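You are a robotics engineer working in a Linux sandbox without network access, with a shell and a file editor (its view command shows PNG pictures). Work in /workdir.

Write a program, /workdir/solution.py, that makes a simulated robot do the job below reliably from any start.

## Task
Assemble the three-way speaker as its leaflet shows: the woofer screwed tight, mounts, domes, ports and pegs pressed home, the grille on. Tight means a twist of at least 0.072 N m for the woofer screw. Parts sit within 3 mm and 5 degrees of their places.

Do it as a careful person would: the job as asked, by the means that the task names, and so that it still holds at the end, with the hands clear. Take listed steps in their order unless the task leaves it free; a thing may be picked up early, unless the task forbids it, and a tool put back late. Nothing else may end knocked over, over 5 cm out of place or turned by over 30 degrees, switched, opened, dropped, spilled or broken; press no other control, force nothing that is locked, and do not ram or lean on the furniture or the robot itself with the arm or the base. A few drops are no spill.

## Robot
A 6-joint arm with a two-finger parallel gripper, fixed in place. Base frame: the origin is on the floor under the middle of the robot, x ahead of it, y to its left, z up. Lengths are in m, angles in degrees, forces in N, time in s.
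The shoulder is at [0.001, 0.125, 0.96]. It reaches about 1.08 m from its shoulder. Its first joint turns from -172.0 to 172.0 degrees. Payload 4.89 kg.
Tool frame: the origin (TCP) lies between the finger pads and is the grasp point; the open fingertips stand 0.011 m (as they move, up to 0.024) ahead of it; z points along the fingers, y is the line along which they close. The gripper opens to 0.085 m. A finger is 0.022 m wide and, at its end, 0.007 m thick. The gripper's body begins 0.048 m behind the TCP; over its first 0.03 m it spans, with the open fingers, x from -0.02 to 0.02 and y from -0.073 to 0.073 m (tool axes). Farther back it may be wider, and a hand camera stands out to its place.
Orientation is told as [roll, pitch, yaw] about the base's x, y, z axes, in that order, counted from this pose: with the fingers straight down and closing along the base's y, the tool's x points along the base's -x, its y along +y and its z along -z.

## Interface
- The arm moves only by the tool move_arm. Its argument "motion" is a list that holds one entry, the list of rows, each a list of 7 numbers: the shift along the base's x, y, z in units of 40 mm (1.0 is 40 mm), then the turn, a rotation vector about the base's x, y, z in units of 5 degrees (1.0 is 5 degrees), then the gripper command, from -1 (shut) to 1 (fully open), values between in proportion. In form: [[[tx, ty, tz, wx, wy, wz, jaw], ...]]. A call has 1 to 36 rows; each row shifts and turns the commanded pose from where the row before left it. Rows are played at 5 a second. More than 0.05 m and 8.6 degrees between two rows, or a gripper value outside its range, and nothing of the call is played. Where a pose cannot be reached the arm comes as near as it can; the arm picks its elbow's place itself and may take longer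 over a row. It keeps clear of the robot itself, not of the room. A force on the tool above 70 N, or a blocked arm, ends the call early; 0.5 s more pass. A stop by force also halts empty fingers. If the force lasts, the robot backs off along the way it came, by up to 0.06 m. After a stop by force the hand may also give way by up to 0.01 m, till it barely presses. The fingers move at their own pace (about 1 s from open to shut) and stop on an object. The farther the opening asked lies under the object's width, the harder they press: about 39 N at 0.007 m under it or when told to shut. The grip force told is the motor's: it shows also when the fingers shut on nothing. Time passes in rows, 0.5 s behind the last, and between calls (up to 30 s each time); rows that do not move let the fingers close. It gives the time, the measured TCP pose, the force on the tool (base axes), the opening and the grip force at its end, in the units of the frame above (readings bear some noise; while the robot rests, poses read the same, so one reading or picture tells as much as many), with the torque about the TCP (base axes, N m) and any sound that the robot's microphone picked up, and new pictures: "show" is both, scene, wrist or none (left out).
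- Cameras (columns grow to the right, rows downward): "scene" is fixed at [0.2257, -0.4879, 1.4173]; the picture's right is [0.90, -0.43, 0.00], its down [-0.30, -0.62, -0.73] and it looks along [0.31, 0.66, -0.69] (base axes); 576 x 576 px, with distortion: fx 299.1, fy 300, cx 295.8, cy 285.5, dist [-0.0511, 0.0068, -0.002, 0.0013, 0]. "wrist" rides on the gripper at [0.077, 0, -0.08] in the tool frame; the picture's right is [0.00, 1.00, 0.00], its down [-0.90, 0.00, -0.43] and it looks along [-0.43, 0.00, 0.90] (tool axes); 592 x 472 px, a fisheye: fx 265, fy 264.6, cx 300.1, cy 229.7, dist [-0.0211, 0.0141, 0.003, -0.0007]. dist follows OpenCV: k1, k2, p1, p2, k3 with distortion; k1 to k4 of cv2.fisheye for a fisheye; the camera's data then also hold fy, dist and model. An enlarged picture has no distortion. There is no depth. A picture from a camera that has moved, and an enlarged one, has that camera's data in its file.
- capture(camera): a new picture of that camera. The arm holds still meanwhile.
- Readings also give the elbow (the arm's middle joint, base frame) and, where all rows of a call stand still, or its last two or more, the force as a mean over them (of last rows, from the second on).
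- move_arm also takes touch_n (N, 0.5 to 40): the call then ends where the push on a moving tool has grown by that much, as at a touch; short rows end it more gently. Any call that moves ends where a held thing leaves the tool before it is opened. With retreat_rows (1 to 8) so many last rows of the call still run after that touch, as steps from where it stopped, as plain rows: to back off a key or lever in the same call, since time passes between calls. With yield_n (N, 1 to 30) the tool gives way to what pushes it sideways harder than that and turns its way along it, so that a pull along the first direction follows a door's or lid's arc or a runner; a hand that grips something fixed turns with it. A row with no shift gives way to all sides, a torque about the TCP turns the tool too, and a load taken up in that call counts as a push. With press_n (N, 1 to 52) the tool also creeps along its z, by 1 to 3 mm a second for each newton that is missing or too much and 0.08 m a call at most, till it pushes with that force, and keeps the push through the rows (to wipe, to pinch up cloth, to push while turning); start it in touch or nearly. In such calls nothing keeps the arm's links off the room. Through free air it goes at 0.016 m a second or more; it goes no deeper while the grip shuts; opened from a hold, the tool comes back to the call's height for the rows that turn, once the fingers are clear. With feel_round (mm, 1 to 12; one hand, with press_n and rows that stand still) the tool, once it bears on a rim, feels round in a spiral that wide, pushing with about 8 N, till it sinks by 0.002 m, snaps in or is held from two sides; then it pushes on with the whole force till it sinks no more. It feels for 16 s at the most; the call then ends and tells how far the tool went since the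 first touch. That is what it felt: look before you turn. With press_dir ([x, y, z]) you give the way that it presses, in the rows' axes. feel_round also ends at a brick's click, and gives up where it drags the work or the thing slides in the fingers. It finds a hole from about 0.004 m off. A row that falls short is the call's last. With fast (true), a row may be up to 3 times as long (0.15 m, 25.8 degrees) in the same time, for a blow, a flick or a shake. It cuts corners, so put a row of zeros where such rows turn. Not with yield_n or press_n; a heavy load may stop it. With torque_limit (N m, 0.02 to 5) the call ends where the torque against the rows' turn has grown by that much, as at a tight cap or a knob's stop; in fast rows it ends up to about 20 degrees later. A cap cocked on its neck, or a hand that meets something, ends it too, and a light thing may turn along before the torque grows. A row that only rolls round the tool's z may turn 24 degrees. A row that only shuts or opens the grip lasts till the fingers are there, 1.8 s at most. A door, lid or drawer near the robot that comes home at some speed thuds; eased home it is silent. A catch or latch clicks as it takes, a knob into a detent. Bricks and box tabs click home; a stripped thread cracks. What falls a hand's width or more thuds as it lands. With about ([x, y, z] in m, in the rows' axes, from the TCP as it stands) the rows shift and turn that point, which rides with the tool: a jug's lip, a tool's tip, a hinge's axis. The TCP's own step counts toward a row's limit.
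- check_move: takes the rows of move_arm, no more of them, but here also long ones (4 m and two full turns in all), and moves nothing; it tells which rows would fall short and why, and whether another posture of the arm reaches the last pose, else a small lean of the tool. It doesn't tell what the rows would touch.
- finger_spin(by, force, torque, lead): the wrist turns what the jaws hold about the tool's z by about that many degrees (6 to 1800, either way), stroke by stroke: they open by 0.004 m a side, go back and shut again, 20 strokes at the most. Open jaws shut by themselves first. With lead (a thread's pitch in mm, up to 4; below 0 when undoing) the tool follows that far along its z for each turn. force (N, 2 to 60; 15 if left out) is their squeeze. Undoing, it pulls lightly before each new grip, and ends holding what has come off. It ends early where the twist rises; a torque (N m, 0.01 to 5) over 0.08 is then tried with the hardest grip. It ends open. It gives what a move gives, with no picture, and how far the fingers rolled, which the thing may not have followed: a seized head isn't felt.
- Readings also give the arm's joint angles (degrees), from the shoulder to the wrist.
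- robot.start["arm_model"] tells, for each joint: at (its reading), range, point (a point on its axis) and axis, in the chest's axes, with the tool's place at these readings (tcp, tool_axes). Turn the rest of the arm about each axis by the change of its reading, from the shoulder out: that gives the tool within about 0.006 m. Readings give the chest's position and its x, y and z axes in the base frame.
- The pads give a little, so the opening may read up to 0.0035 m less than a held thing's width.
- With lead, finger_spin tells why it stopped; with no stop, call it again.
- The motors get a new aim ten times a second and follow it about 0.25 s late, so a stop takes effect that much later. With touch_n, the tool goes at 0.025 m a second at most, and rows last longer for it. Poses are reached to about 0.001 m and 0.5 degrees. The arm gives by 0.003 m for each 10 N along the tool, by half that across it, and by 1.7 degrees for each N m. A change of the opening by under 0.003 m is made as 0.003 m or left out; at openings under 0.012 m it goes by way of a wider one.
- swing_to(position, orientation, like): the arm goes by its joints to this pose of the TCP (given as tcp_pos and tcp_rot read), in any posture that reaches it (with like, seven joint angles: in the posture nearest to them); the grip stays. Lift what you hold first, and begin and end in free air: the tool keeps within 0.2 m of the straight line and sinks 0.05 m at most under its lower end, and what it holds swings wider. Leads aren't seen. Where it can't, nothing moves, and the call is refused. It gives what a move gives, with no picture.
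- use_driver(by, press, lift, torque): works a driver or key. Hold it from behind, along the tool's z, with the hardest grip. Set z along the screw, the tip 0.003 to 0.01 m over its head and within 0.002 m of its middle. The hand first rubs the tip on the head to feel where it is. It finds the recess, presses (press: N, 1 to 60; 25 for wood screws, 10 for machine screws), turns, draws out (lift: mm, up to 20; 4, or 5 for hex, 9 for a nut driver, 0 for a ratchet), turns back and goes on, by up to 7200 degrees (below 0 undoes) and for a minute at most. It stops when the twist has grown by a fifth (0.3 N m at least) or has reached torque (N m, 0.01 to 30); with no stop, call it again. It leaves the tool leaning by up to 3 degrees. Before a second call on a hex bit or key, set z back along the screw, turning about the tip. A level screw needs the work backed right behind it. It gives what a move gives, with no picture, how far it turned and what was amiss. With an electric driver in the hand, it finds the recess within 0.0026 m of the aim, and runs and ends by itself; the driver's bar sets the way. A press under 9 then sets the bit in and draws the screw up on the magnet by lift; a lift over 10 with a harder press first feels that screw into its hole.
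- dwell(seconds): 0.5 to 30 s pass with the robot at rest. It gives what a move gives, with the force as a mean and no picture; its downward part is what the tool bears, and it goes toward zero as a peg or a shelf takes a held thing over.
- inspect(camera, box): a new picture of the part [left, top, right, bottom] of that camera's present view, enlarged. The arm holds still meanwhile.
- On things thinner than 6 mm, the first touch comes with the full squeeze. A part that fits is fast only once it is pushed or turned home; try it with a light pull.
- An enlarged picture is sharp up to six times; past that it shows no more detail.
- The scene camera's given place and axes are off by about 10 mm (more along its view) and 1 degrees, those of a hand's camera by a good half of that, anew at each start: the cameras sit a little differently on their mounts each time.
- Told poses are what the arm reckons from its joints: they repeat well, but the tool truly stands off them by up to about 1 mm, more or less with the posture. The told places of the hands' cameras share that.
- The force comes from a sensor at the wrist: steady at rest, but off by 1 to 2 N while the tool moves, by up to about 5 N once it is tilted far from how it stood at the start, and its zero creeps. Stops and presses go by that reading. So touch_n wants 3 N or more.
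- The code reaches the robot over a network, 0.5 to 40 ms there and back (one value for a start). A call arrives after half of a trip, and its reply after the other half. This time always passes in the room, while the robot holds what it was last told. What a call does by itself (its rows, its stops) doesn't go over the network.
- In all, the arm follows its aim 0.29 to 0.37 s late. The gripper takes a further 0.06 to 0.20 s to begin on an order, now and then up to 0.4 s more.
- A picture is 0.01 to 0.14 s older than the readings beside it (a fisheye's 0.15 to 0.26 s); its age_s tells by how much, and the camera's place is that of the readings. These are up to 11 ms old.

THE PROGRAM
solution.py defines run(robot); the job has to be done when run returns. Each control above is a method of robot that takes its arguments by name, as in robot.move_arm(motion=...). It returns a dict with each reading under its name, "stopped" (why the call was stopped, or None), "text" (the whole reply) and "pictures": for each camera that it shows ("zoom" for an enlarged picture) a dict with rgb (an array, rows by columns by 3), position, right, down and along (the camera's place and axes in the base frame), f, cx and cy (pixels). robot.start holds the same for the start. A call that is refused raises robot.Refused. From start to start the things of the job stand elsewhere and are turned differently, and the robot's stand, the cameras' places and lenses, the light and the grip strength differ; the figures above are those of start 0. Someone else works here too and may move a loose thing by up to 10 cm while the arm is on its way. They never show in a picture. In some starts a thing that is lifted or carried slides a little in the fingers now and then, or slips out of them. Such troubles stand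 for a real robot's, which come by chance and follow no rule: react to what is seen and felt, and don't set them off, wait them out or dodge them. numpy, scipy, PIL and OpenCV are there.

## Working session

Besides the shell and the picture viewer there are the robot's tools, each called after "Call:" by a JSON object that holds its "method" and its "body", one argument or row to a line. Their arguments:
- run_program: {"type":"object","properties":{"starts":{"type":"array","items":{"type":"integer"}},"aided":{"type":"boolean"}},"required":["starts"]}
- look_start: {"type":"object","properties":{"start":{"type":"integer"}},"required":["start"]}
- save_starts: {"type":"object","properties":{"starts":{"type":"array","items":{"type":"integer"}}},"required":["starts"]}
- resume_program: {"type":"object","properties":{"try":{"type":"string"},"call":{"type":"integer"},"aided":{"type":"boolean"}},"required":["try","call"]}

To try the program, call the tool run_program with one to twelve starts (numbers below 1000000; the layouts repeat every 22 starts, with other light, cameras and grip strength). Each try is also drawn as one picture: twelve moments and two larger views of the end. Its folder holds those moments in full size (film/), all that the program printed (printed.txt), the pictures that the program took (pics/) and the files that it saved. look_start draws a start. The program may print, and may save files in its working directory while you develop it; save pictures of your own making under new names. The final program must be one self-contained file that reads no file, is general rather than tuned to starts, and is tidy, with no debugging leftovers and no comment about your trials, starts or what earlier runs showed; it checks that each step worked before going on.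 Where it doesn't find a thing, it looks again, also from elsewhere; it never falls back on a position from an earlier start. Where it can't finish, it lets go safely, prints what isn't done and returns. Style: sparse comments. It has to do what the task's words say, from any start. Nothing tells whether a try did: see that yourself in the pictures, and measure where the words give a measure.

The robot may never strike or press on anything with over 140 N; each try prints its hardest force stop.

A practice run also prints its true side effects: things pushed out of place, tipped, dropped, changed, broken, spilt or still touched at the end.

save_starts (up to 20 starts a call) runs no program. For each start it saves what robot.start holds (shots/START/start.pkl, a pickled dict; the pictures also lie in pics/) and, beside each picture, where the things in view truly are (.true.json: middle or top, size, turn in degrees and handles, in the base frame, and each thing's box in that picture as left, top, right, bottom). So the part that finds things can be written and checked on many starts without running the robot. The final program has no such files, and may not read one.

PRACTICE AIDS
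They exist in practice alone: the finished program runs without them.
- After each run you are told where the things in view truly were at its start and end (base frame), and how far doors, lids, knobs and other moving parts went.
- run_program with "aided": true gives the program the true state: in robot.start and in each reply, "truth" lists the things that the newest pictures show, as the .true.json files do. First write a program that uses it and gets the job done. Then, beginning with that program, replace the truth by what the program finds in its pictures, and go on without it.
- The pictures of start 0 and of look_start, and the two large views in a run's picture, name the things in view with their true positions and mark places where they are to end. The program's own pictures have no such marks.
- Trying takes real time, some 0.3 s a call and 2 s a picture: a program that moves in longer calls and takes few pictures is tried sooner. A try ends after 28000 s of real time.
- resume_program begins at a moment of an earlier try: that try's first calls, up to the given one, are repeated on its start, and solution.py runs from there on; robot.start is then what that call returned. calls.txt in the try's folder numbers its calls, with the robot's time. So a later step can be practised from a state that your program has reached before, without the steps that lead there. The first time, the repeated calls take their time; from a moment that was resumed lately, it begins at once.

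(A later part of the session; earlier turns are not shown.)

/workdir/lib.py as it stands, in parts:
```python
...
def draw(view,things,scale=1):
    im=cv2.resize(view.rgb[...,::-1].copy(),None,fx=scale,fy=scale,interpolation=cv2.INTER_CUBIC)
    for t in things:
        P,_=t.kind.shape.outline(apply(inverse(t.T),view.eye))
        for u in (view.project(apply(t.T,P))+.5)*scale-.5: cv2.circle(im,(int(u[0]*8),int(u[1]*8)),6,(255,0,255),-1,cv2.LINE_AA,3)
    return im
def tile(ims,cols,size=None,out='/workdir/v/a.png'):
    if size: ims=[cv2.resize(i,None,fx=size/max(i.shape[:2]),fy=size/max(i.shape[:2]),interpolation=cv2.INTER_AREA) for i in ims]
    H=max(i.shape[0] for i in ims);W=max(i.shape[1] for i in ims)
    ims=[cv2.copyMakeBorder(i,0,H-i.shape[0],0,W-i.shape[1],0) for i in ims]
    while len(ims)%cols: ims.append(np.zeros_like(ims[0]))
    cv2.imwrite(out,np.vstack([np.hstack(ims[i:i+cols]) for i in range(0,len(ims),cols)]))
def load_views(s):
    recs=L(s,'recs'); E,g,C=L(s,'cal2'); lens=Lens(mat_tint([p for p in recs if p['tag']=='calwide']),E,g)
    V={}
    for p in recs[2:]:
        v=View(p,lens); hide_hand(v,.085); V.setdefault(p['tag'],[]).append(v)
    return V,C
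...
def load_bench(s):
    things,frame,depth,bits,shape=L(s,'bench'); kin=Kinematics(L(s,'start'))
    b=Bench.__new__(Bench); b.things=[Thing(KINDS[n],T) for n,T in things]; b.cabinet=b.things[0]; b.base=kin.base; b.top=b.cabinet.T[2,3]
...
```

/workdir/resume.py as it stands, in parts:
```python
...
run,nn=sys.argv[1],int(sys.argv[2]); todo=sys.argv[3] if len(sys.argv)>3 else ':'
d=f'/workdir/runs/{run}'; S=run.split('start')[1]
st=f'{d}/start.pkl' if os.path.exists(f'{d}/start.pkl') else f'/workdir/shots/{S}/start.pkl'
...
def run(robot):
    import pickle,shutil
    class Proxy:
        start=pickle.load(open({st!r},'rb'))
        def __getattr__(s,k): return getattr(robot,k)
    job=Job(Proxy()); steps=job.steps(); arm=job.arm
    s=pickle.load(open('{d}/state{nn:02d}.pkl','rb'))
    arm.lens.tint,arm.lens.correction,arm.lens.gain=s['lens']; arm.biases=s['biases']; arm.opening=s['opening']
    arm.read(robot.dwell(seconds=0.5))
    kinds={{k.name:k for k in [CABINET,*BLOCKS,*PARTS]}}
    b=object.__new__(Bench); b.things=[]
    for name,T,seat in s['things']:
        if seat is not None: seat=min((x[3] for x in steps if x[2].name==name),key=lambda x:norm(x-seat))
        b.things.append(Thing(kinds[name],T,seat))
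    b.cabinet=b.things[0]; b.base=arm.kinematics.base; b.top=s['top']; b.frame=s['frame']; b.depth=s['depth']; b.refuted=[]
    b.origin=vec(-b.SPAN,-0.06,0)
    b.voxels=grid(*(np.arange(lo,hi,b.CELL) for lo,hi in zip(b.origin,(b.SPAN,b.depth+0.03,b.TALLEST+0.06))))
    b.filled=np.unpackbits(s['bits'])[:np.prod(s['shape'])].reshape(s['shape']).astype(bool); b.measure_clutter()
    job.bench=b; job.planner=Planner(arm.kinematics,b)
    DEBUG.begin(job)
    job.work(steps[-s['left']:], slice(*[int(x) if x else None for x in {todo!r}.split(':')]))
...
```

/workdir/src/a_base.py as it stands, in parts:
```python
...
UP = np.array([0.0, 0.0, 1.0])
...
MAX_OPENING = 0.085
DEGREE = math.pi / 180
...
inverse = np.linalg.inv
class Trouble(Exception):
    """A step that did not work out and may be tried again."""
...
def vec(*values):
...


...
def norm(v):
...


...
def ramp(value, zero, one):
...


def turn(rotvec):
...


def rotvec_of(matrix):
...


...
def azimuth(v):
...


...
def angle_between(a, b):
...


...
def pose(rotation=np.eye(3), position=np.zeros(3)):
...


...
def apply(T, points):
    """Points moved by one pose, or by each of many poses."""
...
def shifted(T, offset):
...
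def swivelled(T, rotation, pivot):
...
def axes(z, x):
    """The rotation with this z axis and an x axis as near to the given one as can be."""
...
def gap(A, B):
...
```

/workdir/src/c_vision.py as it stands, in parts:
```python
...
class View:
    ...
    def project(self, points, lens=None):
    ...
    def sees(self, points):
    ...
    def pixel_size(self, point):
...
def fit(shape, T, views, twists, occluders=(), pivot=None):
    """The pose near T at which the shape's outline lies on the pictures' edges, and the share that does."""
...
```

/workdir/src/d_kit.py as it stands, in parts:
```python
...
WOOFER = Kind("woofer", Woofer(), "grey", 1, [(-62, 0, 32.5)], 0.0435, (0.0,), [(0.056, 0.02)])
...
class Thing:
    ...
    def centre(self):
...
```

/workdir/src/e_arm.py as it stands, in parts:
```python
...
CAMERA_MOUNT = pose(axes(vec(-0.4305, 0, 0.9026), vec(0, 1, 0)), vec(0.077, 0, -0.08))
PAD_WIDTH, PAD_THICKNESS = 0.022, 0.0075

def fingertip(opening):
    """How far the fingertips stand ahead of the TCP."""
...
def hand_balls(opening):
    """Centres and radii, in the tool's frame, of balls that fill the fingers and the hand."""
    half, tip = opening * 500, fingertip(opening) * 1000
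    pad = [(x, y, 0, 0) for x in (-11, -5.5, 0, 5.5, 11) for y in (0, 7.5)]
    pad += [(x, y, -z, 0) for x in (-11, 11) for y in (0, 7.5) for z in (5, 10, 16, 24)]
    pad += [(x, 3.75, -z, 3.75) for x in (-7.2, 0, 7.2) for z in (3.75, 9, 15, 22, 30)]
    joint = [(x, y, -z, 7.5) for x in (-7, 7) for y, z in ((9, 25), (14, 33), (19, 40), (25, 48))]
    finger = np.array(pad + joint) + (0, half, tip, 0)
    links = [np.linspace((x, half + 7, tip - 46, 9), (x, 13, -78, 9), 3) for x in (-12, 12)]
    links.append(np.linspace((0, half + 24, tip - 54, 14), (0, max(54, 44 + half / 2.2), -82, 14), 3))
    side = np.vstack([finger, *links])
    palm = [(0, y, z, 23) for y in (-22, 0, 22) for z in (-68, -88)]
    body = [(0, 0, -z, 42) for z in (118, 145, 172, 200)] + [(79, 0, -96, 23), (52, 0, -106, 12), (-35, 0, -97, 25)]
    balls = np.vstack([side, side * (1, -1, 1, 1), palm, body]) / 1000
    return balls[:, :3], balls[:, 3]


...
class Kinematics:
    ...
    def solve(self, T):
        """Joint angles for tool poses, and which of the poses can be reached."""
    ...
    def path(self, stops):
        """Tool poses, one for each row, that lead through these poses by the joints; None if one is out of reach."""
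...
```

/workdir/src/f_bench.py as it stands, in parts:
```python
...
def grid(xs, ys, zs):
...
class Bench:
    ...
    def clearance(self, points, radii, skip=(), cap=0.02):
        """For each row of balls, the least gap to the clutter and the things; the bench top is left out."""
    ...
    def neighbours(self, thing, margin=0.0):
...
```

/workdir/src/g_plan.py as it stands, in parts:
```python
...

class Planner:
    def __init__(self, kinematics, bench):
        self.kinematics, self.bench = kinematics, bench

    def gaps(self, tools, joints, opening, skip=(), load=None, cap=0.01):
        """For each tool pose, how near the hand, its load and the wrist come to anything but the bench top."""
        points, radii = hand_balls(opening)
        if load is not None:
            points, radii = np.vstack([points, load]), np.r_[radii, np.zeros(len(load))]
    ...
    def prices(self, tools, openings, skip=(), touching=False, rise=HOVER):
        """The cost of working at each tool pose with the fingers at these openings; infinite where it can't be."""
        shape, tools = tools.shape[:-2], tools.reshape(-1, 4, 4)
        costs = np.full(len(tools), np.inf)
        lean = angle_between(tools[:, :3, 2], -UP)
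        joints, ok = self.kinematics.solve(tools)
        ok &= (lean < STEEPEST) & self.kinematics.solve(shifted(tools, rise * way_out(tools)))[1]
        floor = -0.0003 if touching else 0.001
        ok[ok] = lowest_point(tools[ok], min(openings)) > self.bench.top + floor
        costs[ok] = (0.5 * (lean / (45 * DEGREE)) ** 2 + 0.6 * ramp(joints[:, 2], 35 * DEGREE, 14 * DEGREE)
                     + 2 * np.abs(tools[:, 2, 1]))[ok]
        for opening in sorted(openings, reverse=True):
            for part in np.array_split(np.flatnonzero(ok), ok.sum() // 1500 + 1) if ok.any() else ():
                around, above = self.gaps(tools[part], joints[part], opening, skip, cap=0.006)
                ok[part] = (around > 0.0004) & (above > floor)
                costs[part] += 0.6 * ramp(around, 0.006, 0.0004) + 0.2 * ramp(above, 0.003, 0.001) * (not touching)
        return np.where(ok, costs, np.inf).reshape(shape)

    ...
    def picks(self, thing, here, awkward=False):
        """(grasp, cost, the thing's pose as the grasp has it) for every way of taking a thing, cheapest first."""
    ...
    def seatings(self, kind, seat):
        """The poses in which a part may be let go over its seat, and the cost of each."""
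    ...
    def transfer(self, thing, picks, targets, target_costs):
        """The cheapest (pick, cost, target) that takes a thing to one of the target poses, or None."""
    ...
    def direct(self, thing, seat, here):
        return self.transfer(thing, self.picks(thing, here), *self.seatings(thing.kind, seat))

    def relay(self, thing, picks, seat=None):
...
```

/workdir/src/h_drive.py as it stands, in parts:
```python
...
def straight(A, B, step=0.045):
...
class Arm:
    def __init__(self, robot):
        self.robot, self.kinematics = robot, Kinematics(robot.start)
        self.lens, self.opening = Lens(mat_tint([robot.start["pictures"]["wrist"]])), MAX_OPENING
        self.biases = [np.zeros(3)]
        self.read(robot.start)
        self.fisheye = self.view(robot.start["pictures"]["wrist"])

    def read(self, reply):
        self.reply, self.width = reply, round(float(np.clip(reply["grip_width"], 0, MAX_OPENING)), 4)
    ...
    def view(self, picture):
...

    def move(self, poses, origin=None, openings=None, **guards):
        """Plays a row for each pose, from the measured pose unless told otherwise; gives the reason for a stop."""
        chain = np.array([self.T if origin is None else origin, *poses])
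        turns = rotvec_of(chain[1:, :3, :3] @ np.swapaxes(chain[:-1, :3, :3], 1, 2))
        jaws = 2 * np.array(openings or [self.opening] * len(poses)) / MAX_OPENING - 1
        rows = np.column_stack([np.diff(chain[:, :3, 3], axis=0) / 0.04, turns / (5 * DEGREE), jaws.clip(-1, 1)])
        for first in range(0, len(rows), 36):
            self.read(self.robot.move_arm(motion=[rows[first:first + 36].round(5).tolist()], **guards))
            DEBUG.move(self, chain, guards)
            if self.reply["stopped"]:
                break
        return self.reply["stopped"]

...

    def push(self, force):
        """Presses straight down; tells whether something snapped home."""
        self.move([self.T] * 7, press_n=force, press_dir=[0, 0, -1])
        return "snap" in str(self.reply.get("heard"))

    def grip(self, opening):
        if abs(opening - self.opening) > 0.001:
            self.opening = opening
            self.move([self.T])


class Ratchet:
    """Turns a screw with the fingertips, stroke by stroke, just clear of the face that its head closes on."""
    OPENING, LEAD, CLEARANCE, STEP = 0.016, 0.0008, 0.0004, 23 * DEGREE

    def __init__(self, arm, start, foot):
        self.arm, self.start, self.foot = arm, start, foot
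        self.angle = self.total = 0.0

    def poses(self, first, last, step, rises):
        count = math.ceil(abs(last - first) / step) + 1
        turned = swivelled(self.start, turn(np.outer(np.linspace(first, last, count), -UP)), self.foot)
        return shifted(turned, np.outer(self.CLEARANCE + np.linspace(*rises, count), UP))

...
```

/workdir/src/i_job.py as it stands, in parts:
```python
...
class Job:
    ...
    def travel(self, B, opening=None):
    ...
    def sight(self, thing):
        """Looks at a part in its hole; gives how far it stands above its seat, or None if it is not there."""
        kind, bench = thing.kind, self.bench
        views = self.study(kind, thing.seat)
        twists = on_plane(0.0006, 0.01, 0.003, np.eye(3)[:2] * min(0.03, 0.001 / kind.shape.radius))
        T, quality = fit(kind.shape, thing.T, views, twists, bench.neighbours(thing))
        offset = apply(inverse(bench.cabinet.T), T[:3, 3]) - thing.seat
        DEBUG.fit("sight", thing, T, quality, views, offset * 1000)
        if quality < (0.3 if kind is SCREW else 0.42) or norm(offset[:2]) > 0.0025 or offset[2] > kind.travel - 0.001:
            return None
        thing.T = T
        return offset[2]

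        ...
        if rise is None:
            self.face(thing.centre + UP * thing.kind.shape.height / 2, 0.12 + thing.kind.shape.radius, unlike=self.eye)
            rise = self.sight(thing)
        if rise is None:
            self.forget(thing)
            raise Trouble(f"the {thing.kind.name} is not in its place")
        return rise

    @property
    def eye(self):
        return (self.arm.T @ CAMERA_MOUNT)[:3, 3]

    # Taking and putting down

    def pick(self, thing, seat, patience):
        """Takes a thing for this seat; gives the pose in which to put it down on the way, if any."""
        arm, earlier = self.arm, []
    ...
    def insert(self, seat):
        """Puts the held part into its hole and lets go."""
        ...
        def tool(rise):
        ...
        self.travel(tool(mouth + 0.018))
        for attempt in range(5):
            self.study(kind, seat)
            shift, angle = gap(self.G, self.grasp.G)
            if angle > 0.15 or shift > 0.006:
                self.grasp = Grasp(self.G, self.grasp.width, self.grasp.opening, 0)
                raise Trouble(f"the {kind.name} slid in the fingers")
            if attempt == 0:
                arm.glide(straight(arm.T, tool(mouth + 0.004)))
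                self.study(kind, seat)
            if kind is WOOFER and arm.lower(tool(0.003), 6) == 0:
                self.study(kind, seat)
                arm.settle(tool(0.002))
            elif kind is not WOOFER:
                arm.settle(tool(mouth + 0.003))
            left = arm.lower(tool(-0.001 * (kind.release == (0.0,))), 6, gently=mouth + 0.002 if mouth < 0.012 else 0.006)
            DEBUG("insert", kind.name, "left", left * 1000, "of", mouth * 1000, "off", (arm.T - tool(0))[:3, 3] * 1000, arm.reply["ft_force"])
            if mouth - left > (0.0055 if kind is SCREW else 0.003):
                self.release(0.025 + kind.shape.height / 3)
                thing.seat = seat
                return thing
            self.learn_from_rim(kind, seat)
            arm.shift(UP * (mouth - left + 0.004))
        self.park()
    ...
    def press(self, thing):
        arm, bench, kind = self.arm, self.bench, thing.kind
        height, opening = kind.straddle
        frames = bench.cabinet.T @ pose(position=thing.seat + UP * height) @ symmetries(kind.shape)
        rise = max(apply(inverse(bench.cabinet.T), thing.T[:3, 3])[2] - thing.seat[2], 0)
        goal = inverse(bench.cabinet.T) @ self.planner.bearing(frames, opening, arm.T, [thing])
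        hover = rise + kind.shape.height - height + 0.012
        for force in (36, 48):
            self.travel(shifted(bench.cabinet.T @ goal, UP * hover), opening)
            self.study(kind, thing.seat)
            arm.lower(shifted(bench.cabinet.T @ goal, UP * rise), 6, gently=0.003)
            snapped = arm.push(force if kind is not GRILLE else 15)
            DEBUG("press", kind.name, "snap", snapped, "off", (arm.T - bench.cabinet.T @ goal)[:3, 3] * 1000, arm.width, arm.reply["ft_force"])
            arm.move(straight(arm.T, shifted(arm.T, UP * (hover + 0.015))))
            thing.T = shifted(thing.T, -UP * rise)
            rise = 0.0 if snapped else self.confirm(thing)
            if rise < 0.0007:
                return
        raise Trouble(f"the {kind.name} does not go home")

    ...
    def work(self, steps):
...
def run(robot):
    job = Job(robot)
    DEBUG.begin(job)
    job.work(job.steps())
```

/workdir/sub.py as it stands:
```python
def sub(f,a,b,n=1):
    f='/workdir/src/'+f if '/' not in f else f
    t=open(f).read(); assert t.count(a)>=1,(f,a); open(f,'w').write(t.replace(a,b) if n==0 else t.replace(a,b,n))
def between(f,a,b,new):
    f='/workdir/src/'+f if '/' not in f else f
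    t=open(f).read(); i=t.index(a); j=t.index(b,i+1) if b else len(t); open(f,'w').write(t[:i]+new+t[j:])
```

View /workdir/v/a.png

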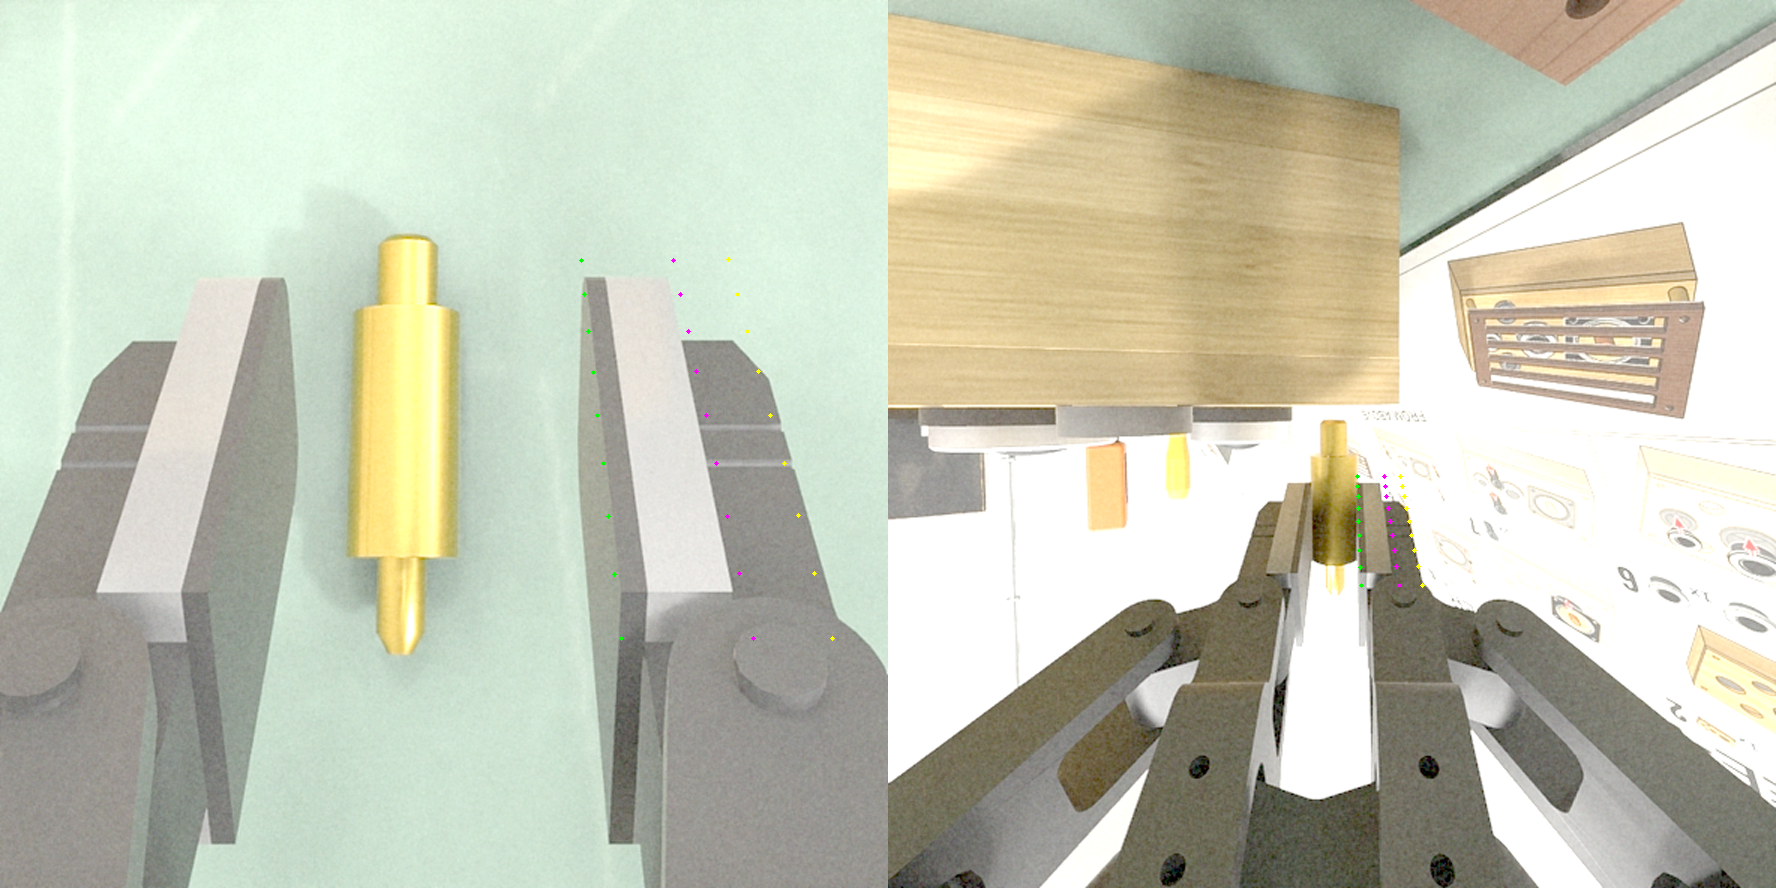

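```bash
cd /workdir && cat > /tmp/e.py <<'EOF'
import sys; sys.path.insert(0,'/workdir')
from sub import *
sub('h_drive.py','''        self.read(robot.start)
        self.fisheye = self.view(robot.start["pictures"]["wrist"])
''','''        self.read(robot.start)
        self.fisheye = self.view(robot.start["pictures"]["wrist"])
        self.aim = self.T
''')
between('h_drive.py','    def move(self, poses','    def push(self','''    def move(self, poses, **guards):
        """Plays a row for each pose; gives the reason for a stop."""
        for first in range(0, len(poses), 36):
            chain = np.array([self.aim, *poses[first:first + 36]])
            turns = rotvec_of(chain[1:, :3, :3] @ np.swapaxes(chain[:-1, :3, :3], 1, 2))
            jaws = np.full(len(turns), np.clip(2 * self.opening / MAX_OPENING - 1, -1, 1))
            rows = np.column_stack([np.diff(chain[:, :3, 3], axis=0) / 0.04, turns / (5 * DEGREE), jaws])
            self.read(self.robot.move_arm(motion=[rows.round(5).tolist()], **guards))
            DEBUG.move(self, chain, guards)
            # Rows go on from the arm's own aim, about which its true pose scatters; a stop resets that aim.
            shift, angle = gap(self.T, chain[-1])
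            astray = self.reply["stopped"] or shift > 0.0013 or angle > DEGREE
            self.aim = self.T if astray else between(chain[-1], self.T, 0.3 * (np.abs(rows[:, :6]).max() > 1e-4))
            if self.reply["stopped"]:
                break
        return self.reply["stopped"]

    def glide(self, poses):
        """Moves through free air and comes to rest."""
        stop = self.move([*poses, poses[-1]])
        if stop or gap(self.T, poses[-1])[0] > 0.006:
            raise Trouble(stop or "the arm fell short")

    def settle(self, B, weights, tolerance):
        """Aims at B again until the tool is that near, along the axes that count."""
        for _ in range(4):
            if norm((self.T - B)[:3, 3] * weights) > tolerance:
                self.move([B])

    def shift(self, offset):
        self.glide(straight(self.aim, shifted(self.aim, offset)))

    def lower(self, B, force, way=UP, gently=0.006):
        """Lines up with B and comes down to it along `way`; gives the distance left where it meets something."""
        height = max((self.aim - B)[:3, 3] @ way, 0.001)
        above, near = (shifted(B, way * rise) for rise in (height, min(height, gently)))
        poses = straight(self.aim, above) + straight(above, near, 0.02) + straight(near, B, 0.0015)
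        stop = self.move([*poses, B], touch_n=force)
        return max((self.T - B)[:3, 3] @ way, 1e-6) if stop else 0.0

''')
between('h_drive.py','    def push(self','class Ratchet','''    def push(self, force):
        """Presses straight down and eases off; tells whether something snapped home."""
        self.move([self.aim] * 7, press_n=force, press_dir=[0, 0, -1])
        snapped = "snap" in str(self.reply.get("heard"))
        DEBUG("push", snapped, self.width, self.reply["ft_force"])
        self.move([shifted(self.aim, UP * 0.016)])
        return snapped

    def grip(self, opening):
        if abs(opening - self.opening) > 0.001:
            self.opening = opening
            self.move([self.aim])


''')
between('h_drive.py','    def poses(self, first','    @property','''    def poses(self, first, last, step, rise):
        turns = turn(np.outer(np.linspace(first, last, math.ceil(abs(last - first) / step) + 1), -UP))
        return shifted(swivelled(self.start, turns, self.foot), UP * rise)

    def stroke(self, angle, torque, step=STEP):
        """Takes a new grip and turns, drawn down by the thread; tells whether the screw withstood that torque."""
        arm, rise = self.arm, self.CLEARANCE + self.LEAD * angle / (2 * math.pi)
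        back, forth = self.poses(self.angle, 0, self.STEP, rise), self.poses(0, angle, step, rise)
        arm.opening = self.OPENING
        arm.move([arm.aim, *back], fast=True)
        arm.settle(forth[0], UP, 0.00026)
        arm.opening = 0.0
        stop = arm.move(forth @ inverse(forth[0]) @ arm.aim, torque_limit=torque, fast=True)
        turned = -azimuth((arm.T[:3, :3] @ self.start[:3, :3].T)[:, 0])
        self.angle = max((turned + 0.1) % (2 * math.pi) - 0.1, 0.0)
        arm.aim = arm.aim if stop else shifted(forth[-1], -UP * self.LEAD * angle / (2 * math.pi))
        DEBUG("stroke", round(self.angle / DEGREE), "of", round(angle / DEGREE), torque, stop and stop[:40], arm.width, "clear", (arm.T[2, 3] - self.start[2, 3]) * 1000, "M", arm.reply["moment"], "F", arm.reply["ft_force"], arm.reply.get("heard"))
        return "torque" in str(stop) and self.gripping and arm.T[2, 3] > self.start[2, 3] + 0.0001

''')
sub('h_drive.py','self.angle = self.total = 0.0','self.angle = 0.0')
sub('i_job.py','''            arm.move(straight(arm.T, shifted(arm.T, UP * (hover + 0.015))))
''','''            arm.glide(straight(arm.aim, shifted(bench.cabinet.T @ goal, UP * (hover + 0.012))))
''')
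sub('i_job.py','''            DEBUG("press", kind.name, "snap", snapped, "off", (arm.T - bench.cabinet.T @ goal)[:3, 3] * 1000, arm.width, arm.reply["ft_force"])
''','')
sub('i_job.py','''                arm.glide(straight(arm.T, tool(mouth + 0.004)))''','''                arm.glide(straight(arm.aim, tool(mouth + 0.004)))''')
sub('i_job.py','''                arm.settle(tool(0.002))
            elif kind is not WOOFER:
                arm.settle(tool(mouth + 0.003))
''','')
sub('i_job.py','''        T, quality = fit(kind.shape, thing.T, views, twists, bench.neighbours(thing))
''','''        T, quality = thing.T, 0.0
        for rise in (0, 0.003, -0.003, 0.006):
            if quality < 0.68:
                again = fit(kind.shape, shifted(thing.T, UP * rise), views, twists, bench.neighbours(thing))
                T, quality = max((T, quality), again, key=second)
''')
sub('g_plan.py','''        return self.transfer(thing, self.picks(thing, here), *self.seatings(thing.kind, seat))
''','''        picks = [(grasp, cost + blindness(thing.kind, grasp), T) for grasp, cost, T in self.picks(thing, here)]
        return self.transfer(thing, sorted(picks, key=second), *self.seatings(thing.kind, seat))
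''')
sub('g_plan.py','''class Planner:''','''def blindness(kind, grasp):
    """The cost of a grasp with which the camera sees the part's hole too nearly edge on."""
    eye = (grasp.G @ CAMERA_MOUNT)[:3, 3]
    return 3 * ramp(angle_between(eye, UP), 66 * DEGREE, 86 * DEGREE)


class Planner:''')
sub('g_plan.py','blindness(kind, grasp)','blindness(grasp)'); sub('g_plan.py','blindness(thing.kind, grasp)','blindness(grasp)')
sub('/workdir/resume.py',"arm.read(robot.dwell(seconds=0.5))","arm.read(robot.dwell(seconds=0.5)); arm.aim=arm.T")
sub('/workdir/resume.py',"    job.work(","    if os.path.exists({exp!r}): exec(open({exp!r}).read(),dict(globals(),job=job,arm=arm,bench=b,robot=robot)); return\n    job.work(")
sub('/workdir/resume.py',"import pickle,shutil","import pickle,os")
sub('/workdir/resume.py',"d=f'/workdir/runs","exp='/workdir/'+sys.argv[4] if len(sys.argv)>4 else '/none'\nd=f'/workdir/runs")
EOF
python3 /tmp/e.py; grep -n "arm\.T" src/i_job.py | cut -c1-150
cat > x1.py <<'EOF'
C=bench.cabinet.T
side=np.sign((bench.base-C[:3,3])@C[:3,1]); n=C[:3,1]*side
edge=apply(C,vec(0.03,0.08*side,0.076)); op=0.03
print('edge',edge,n)
for yaw in (0,30,60,90):
    y=turn(UP*yaw*DEGREE)@n
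    def R(s): return axes(-UP,np.cross(y*s,-UP))
    s=min((1,-1),key=lambda s:abs(arm.kinematics.solve(pose(R(s),edge))[0][5]))
    rot=R(s); ext=(op/2+0.0075)*math.cos(yaw*DEGREE)+0.011*math.sin(yaw*DEGREE)
    def P(depth,out): return pose(rot,edge+n*(ext+out)+UP*(fingertip(op)-depth))
    arm.grip(op); arm.glide(straight(arm.aim,shifted(arm.aim,UP*0.06)) if yaw==0 else [arm.aim])
    job.travel(P(-0.05,0.012),op)
    out=0.0
    for depth in ((1.5,3,4,5,6,8,11,15,20,26,33,42) if yaw==0 else (2,4,6,9,14,22,32,42)):
        d=depth/1000
        arm.glide(straight(arm.aim,P(d,out+0.008+0.004*(depth>20))))
        left=arm.lower(P(d,out-0.004),3,n,gently=0.012)
        out=(arm.T-P(d,0))[:3,3]@n
        print(yaw,depth,'depth',round((edge[2]-arm.T[2,3]+fingertip(op))*1000,1),'out',round(out*1000,1),left>0,arm.reply['ft_force'])
        arm.shift(n*0.005)
    arm.glide(straight(arm.aim,P(-0.05,0.03)))
EOF
python3 resume.py 026_start34 19 : x1.py
```

```text
14:        self.ceiling, self.wides, self.zooms = max(arm.T[2, 3], 1.05), [], []
21:            start, tool = (shifted(T, UP * max(self.ceiling - lowest_point(T, MAX_OPENING), 0)) for T in (arm.T, tool))
22:            path = arm.kinematics.path([arm.T, start, tool]) if arm.kinematics.solve(tool)[1] else None
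34:        T, ahead = find_cabinet([self.arm.fisheye]), azimuth(self.arm.T[:3, 3] - self.base)
91:        arm.glide(self.planner.route(arm.T, B, round(arm.width, 3), *self.cargo(), upright))
97:        self.travel(self.planner.viewpoint(target, distance, self.arm.T, width, *self.cargo(), unlike), opening)
109:        tool = self.planner.bearing(spun(SPINS, spots[:, None]).reshape(-1, 4, 4), opening, arm.T)
113:        height = lowest_point(arm.T, opening) - CABINET.shape.height
188:        thing, tool = self.held, self.arm.T
244:        return (self.arm.T @ CAMERA_MOUNT)[:3, 3]
256:            plan, direct = self.planner.course(thing, seat, arm.T, patience)
275:        miss = tool[:3, :3].T @ (arm.T[:3, 3] - tool[:3, 3] if not (to_bench and left) else
276:                                 level(arm.T[:3, 3] - tool[:3, 3]) - UP * air)
289:        thing.T, self.held = arm.T @ inverse(self.G), None
291:        arm.shift(way_out(arm.T) * rise)
323:            plan = self.planner.direct(thing, seat, self.arm.T)
324:            cost = plan[1] if plan else 20 if self.planner.picks(thing, self.arm.T) else 40
362:            DEBUG("insert", kind.name, "left", left * 1000, "of", mouth * 1000, "off", (arm.T - tool(0))[:3, 3] * 1000, arm.reply["ft_force"])
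378:            self.G = inverse(shifted(self.held.T, -ray * (error + 0.0003) / min(ray[2], -0.4))) @ self.arm.T
385:        goal = inverse(bench.cabinet.T) @ self.planner.bearing(frames, opening, arm.T, [thing])
410:        DEBUG("floor", (arm.T - start)[:3, 3] * 1000, arm.reply["ft_force"])
411:        tight = tight and Ratchet(arm, shifted(start, UP * (arm.T - start)[2, 3]), foot).tighten(sweep)
432:            self.held.T = arm.T @ inverse(self.G)
['84 137.6 s move_arm', '85 137.6 s inspect'] 137.6
```

Call:
{"method": "resume_program", "body": {
  "try": "026_start34",
  "call": 85
}}

```text
start 34: the program ran to its end; ended at 326 s after 122 calls; force stops 0; side effects: none; picture: runs/029_start34/film.png
truly, at the start (base frame, m): three-way cabinet middle [0.697, 0.428, 0.758], turned 56.0 degrees; square woofer middle [0.92, 0.297, 0.753], turned -128.0 degrees; slatted grille middle [0.543, 0.673, 0.725], turned -47.0 degrees; woofer screw middle [0.552, 0.229, 0.723], turned -41.0 degrees; midrange mount middle [0.451, 0.335, 0.74], turned 141.0 degrees; dome midrange middle [0.76, 0.25, 0.739], turned -2.0 degrees; tweeter mount middle [0.513, 0.285, 0.735], turned 78.0 degrees; dome tweeter middle [0.833, 0.067, 0.734], turned 117.0 degrees; bass port middle [0.733, 0.158, 0.736], turned 127.0 degrees; bass port middle [0.69, 0.024, 0.736], turned -92.0 degrees; grille peg middle [0.226, 0.505, 0.727], turned 100.0 degrees; grille peg middle [0.441, 0.516, 0.727], turned -141.0 degrees; grille peg middle [0.527, 0.738, 0.737], turned -9.0 degrees; grille peg middle [0.355, 0.369, 0.727], turned -128.0 degrees; screw block middle [0.718, 0.095, 0.73], turned -45.0 degrees
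truly, at the end (base frame, m): three-way cabinet middle [0.697, 0.428, 0.758], turned 56.0 degrees; square woofer middle [0.662, 0.376, 0.785], turned -124.0 degrees; slatted grille middle [0.543, 0.673, 0.725], turned -47.0 degrees; woofer screw middle [0.552, 0.229, 0.723], turned -41.0 degrees; woofer screw middle [0.615, 0.228, 0.723], turned 125.0 degrees; midrange mount middle [0.451, 0.335, 0.74], turned 141.0 degrees; dome midrange middle [0.76, 0.25, 0.739], turned -2.0 degrees; tweeter mount middle [0.513, 0.285, 0.735], turned 78.0 degrees; dome tweeter middle [0.833, 0.067, 0.734], turned 117.0 degrees; bass port middle [0.733, 0.158, 0.736], turned 127.0 degrees; bass port middle [0.69, 0.024, 0.736], turned -92.0 degrees; grille peg middle [0.226, 0.505, 0.727], turned 100.0 degrees; grille peg middle [0.441, 0.516, 0.727], turned -141.0 degrees; grille peg middle [0.527, 0.738, 0.737], turned -9.0 degrees; grille peg middle [0.355, 0.369, 0.727], turned -128.0 degrees; leaflet middle [0.894, 0.611, 0.853], turned -45.0 degrees
truly, parts that move: way bar (green end pushed in: it drives in; red: o slides from -5 (shut) to 5 (open) mm: 5 at the start, 5 to 5 on the way, 5 at the end
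edge [0.65 0.5  0.8 ] [-0.83  0.55  0.  ]
0 1.5 depth 1.2 out -0.4 True [-0.9, 0.9, 0.6]
0 3 depth 2.8 out -1.4 True [-2.0, 0.8, 0.0]
0 4 depth 3.7 out -0.8 True [-1.8, 1.0, -0.3]
0 5 depth 5.5 out -0.2 True [-1.3, 0.4, 0.1]
0 6 depth 6.2 out 4.6 True [0.1, 0.1, 0.6]
0 8 depth 8.0 out 5.3 True [-1.2, 1.2, 0.2]
0 11 depth 10.6 out 6.1 True [-1.1, 0.7, -0.3]
0 15 depth 14.9 out 6.1 True [-1.0, 0.5, -0.4]
0 20 depth 20.1 out 6.2 True [-1.3, 0.5, -0.3]
0 26 depth 26.0 out 6.0 True [-1.3, 0.4, 0.1]
0 33 depth 33.1 out 6.8 True [-1.5, 0.5, 0.0]
0 42 depth 41.9 out 14.8 True [0.0, 0.3, 0.0]
30 2 depth 0.4 out -0.7 True [-1.4, 0.0, 2.9]
30 4 depth 4.8 out -0.4 True [-1.4, 0.2, -0.3]
30 6 depth 5.9 out 1.5 True [-1.0, 0.1, 0.4]
30 9 depth 8.8 out 2.7 True [-1.4, 0.4, -0.4]
30 14 depth 14.4 out 2.9 True [-0.9, 0.5, 0.1]
30 22 depth 21.5 out 3.1 True [-1.4, 0.7, 0.2]
30 32 depth 31.9 out 3.6 True [-0.8, 0.7, 0.0]
30 42 depth 41.3 out 9.6 True [-0.6, -0.1, 0.3]
60 2 depth 1.9 out -0.4 True [-1.0, 1.1, 0.2]
60 4 depth 4.1 out -0.4 True [-1.2, 0.7, -0.1]
60 6 depth 5.7 out -0.5 True [-1.7, 0.5, 0.1]
60 9 depth 9.1 out -0.5 True [-1.9, 0.8, -0.1]
60 14 depth 14.2 out -0.7 True [-2.1, 0.8, 0.2]
60 22 depth 22.0 out -0.6 True [-1.4, 0.9, 0.2]
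60 32 depth 32.3 out -0.5 True [-1.2, 0.6, 0.1]
60 42 depth 41.7 out 3.3 True [-1.2, 0.7, 0.2]
90 2 depth 2.2 out -0.3 True [-0.4, 0.6, 0.1]
90 4 depth 4.2 out -0.7 True [-0.7, 0.8, -0.2]
90 6 depth 5.5 out -0.5 True [-0.4, 0.5, 0.1]
90 9 depth 9.2 out -1.1 True [-1.2, 0.7, -0.1]
90 14 depth 14.3 out -1.2 True [-0.6, 0.9, 0.3]
90 22 depth 21.6 out -1.1 True [-0.8, 0.8, 0.1]
90 32 depth 32.2 out -0.9 True [-0.9, 0.5, 0.1]
90 42 depth 42.1 out 1.5 True [-0.9, 0.1, 0.3]
```

```bash
cd /workdir && python3 - <<'EOF'
import sys; sys.path.insert(0,'/workdir')
from sub import *
between('e_arm.py','    pad = [(x, y, 0, 0)','    links = [','''    pad = [(x, y, 0, 0) for x in (-11, -5.5, 0, 5.5, 11) for y in (0, 7.2)]
    pad += [(x, y, -z, 0) for x in (-11, 11) for y in (0, 7.2) for z in (5, 10, 16, 24)]
    pad += [(x, 3.6, -z, 3.6) for x in (-7.4, 0, 7.4) for z in (3.6, 9, 15, 22, 30)]
    carrier = [(x, y, -z, 0) for x in (-7, 0, 7) for y, z in ((12, 5.5), (13.7, 9), (13.7, 14), (13.7, 20), (13.7, 27))]
    joint = [(x, y, -z, 8) for x in (-5.5, 5.5) for y, z in ((7, 33), (14.5, 42), (24, 50))]
    finger = np.array(pad + carrier + joint) + (0, half, tip, 0)
''')
sub('e_arm.py','PAD_WIDTH, PAD_THICKNESS = 0.022, 0.0075','PAD_WIDTH = 0.022')
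sub('g_plan.py','''                costs[part] += 0.6 * ramp(around, 0.006, 0.0004) + 0.2 * ramp(above, 0.003, 0.001) * (not touching)''','''                costs[part] += (0.6 * ramp(around, 0.006, 0.0004) + 0.6 * ramp(around, 0.0018, 0.0004)
                                + 0.2 * ramp(above, 0.003, 0.001) * (not touching))''')
EOF
grep -n PAD_THICK src/*.py; cat t33.py
export OMP_NUM_THREADS=1 OPENBLAS_NUM_THREADS=1
(python3 t33.py 0 1 2 3 4 5 6 7 8 9 10 > o1 2>&1 &) ; timeout 570 python3 t33.py 11 12 13 14 15 16 17 18 19 20 21 > o2 2>&1; sleep 5; cat o1 o2 | cut -c1-220
```

```text
import lib
from lib import *
DEBUG.g=vars(lib)
verbose='-v' in sys.argv
for s in [int(a) for a in sys.argv[1:] if a!='-v']:
    b,kin=load_bench(s); P=Planner(kin,b); t0=time.time(); out=[]; rows=0
    for t in b.things:
        if t.kind in PARTS:
            if not b.perched(t): t.T[2,3]=b.top+min(t.kind.rests,key=lambda r:abs(r[2,2]-t.T[2,2]))[2,3]
            else: t.T[2,3]+=max(b.top-t.skin[:,2].min(),0)
    here=pose(FINGERS_DOWN,b.cabinet.centre-.15*unit(level(b.cabinet.centre))+UP*.25)
    def go(B,opening,thing=None,G=None):
        global here,rows
        load=None if thing is None else apply(inverse(G),thing.kind.shape.skin[::len(thing.kind.shape.skin)//300+1])
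        args=(here,B,opening,[thing] if thing else (),load,G[2,:3] if thing and thing.kind.shape.symmetry else None)
        try: rows+=len(P.route(*args))
        except Trouble:
            out.append(f'NOROUTE {kind.name} {"carry" if thing else "empty"} {kin.solve(here)[0]/DEGREE//1} {kin.solve(B)[0]/DEGREE//1} ends {P.gaps(np.array([here,B]),kin.solve(np.array([here,B]))[0],*args[2:5],cap=.035)}')
        here=B
    for kind in PARTS:
        seated=[]
        for seat in np.array(kind.seats)/1000:
            for rep in range(3):
                opts=[]
                for t in b.loose(kind):
                    plan=P.direct(t,seat,here)
                    opts.append(((plan[1] if plan else 20 if P.picks(t,here) else 40)-200*(t.centre[2]-b.top),t))
                if rep==0: _,t0_=min(opts,key=lambda e:e[0])
                t=t0_
                plan,direct=P.course(t,seat,here,0.6 if rep==0 else 9)
                if not plan: out.append(f'FAIL {kind.name} picks {len(P.picks(t,here,True))} at {t.centre.round(3)}'); t.T=b.cabinet.T@pose(position=seat); break
                if verbose or (plan[1]>4.8 if direct else plan[0][1]>2.5): out.append(f'{kind.name} {"" if direct else "RELAY"} '+DEBUG.plan(plan))
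                (g,_,start),_,end=plan; t.T=start
                go(shifted(start@g.G,HOVER*way_out(start@g.G)),g.opening)
                go(shifted(end@g.G,UP*((b.cabinet.T[2,3]+seat[2]+kind.travel-end[2,3]+.018) if direct else .03)),g.width,t,g.G)
                t.T=end
                if direct: break
            t.seat=seat; t.T=b.cabinet.T@pose(position=seat+UP*(.0045 if kind is SCREW else 0)); seated.append(t)
            here=shifted(here,UP*.02)
            if kind.straddle:
                try:
                    T=P.bearing(t.T@pose(position=UP*kind.straddle[0])@symmetries(kind.shape),kind.straddle[1],here,[t]); go(shifted(T,UP*.025),kind.straddle[1])
                    lean=angle_between(T[:3,2],-UP)/DEGREE
                    if lean>25: out.append(f'press {kind.name} lean {lean:.0f}')
                except Trouble: out.append(f'FAIL press {kind.name}')
        if kind is SCREW:
            w=[]
            for t in seated:
                try:
                    T,sweep=P.stroke(t,apply(b.cabinet.T,t.seat+UP*.016),.016); go(shifted(T,UP*.025),.016); w.append(f'{angle_between(T[:3,2],-UP)/DEGREE:.0f}/{sweep/DEGREE:.0f}')
                except Trouble: w.append('FAIL')
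            if any(x[0]!='0' for x in w): out.append('strokes '+' '.join(w))
    print(f'== {s}: rows {rows} cpu {time.time()-t0:.0f}',*out,sep='\n   ',flush=True)
== 0: rows 875 cpu 21
   press peg lean 32
   press peg lean 32
== 1: rows 870 cpu 24
   FAIL screw picks 0 at [0.978 0.187 0.724]
== 2: rows 997 cpu 35
   peg RELAY cost 4.51/4.52 grasp 1.85 w 51/62 lean 30>0 r 0.59>0.76 z 725.9
   peg RELAY cost 3.39/4.08 grasp 1.55 w 51/62 lean 0>0 r 0.41>0.55 z 725.9
== 3: rows 932 cpu 23
== 4: rows 953 cpu 27
   strokes 0/338 0/330 19/112 6/142
== 5: rows 871 cpu 29
   screw RELAY cost 2.90/4.50 grasp 1.68 w 9/14 lean 22>22 r 0.95>0.63 z 722.3
   FAIL screw picks 0 at [0.615 0.274 0.723]
== 6: rows 935 cpu 22
== 7: rows 916 cpu 26
== 8: rows 908 cpu 33
   screw RELAY cost 2.86/4.71 grasp 1.85 w 21/32 lean 37>8 r 1.02>0.54 z 723.3
== 9: rows 993 cpu 32
== 10: rows 859 cpu 21
== 11: rows 907 cpu 26
   screw  cost 2.46/5.14 grasp 1.10 w 9/20 lean 45>38 r 0.77>0.74 z 793.2
   peg RELAY cost 4.73/4.66 grasp 2.50 w 14/19 lean 15>15 r 0.86>0.53 z 726.1
== 12: rows 893 cpu 27
== 13: rows 909 cpu 39
== 14: rows 888 cpu 31
   FAIL peg picks 0 at [0.607 0.396 0.726]
== 15: rows 966 cpu 30
   peg RELAY cost 3.27/3.90 grasp 1.50 w 51/62 lean 30>0 r 0.75>0.54 z 726.4
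== 16: rows 1029 cpu 36
   screw RELAY cost 2.98/4.57 grasp 1.50 w 9/14 lean 30>30 r 0.61>0.66 z 722.9
   peg RELAY cost 3.61/4.13 grasp 1.85 w 51/62 lean 30>0 r 0.84>0.72 z 727.5
== 17: rows 936 cpu 29
   screw  cost 2.58/5.91 grasp 1.80 w 9/14 lean 52>30 r 0.68>0.85 z 794.0
== 18: rows 972 cpu 23
== 19: rows 890 cpu 35
== 20: rows 960 cpu 39
   screw RELAY cost 4.32/8.19 grasp 2.20 w 21/32 lean 52>22 r 0.87>0.69 z 722.5
   screw  cost 2.77/5.56 grasp 1.10 w 9/20 lean 45>38 r 0.69>0.65 z 794.2
   FAIL peg picks 0 at [ 0.921 -0.034  0.729]
== 21: rows 974 cpu 34
   screw RELAY cost 2.97/6.17 grasp 1.85 w 21/32 lean 52>23 r 0.87>0.83 z 723.1
```

```bash
cd /workdir && cat > t44.py <<'EOF'
from lib import *
ims=[]
for a in sys.argv[1:]:
    s,x,y=a.split(','); s=int(s); b,kin=load_bench(s); V,C=load_views(s)
    t=min(b.things,key=lambda t:norm(t.centre[:2]-vec(float(x),float(y))))
    views=[v for k in V for v in V[k] if v.fisheye is None and v.sees(t.centre[None])[0]]
    views.sort(key=lambda v:v.pixel_size(t.centre))
    for v in views[:2]:
        im=draw(v,[t],3); u=(v.project(t.centre)*3).astype(int); r=int(0.075/v.pixel_size(t.centre)*3)
        im=cv2.copyMakeBorder(im,r,r,r,r,0)[u[1]:u[1]+2*r,u[0]:u[0]+2*r]; ims.append(cv2.resize(im,(450,450)))
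    # height map
    g=grid(np.arange(-.075,.075,.001)+t.centre[0],np.arange(-.075,.075,.001)+t.centre[1],b.top+np.arange(.002,.1,.004))
    occ=b.clearance(g.reshape(-1,1,3),0.0).reshape(g.shape[:3])<0.0003
    h=(occ*np.arange(1,occ.shape[2]+1)).max(-1)
    im=cv2.applyColorMap((h*10).astype(np.uint8),cv2.COLORMAP_TURBO)[::-1,::-1]; ims.append(cv2.resize(im,(450,450),interpolation=cv2.INTER_NEAREST))
tile(ims,3)
EOF
python3 t44.py 1,0.978,0.187 14,0.607,0.396 20,0.921,-0.034 5,0.615,0.274
```

```text
(no output)
```

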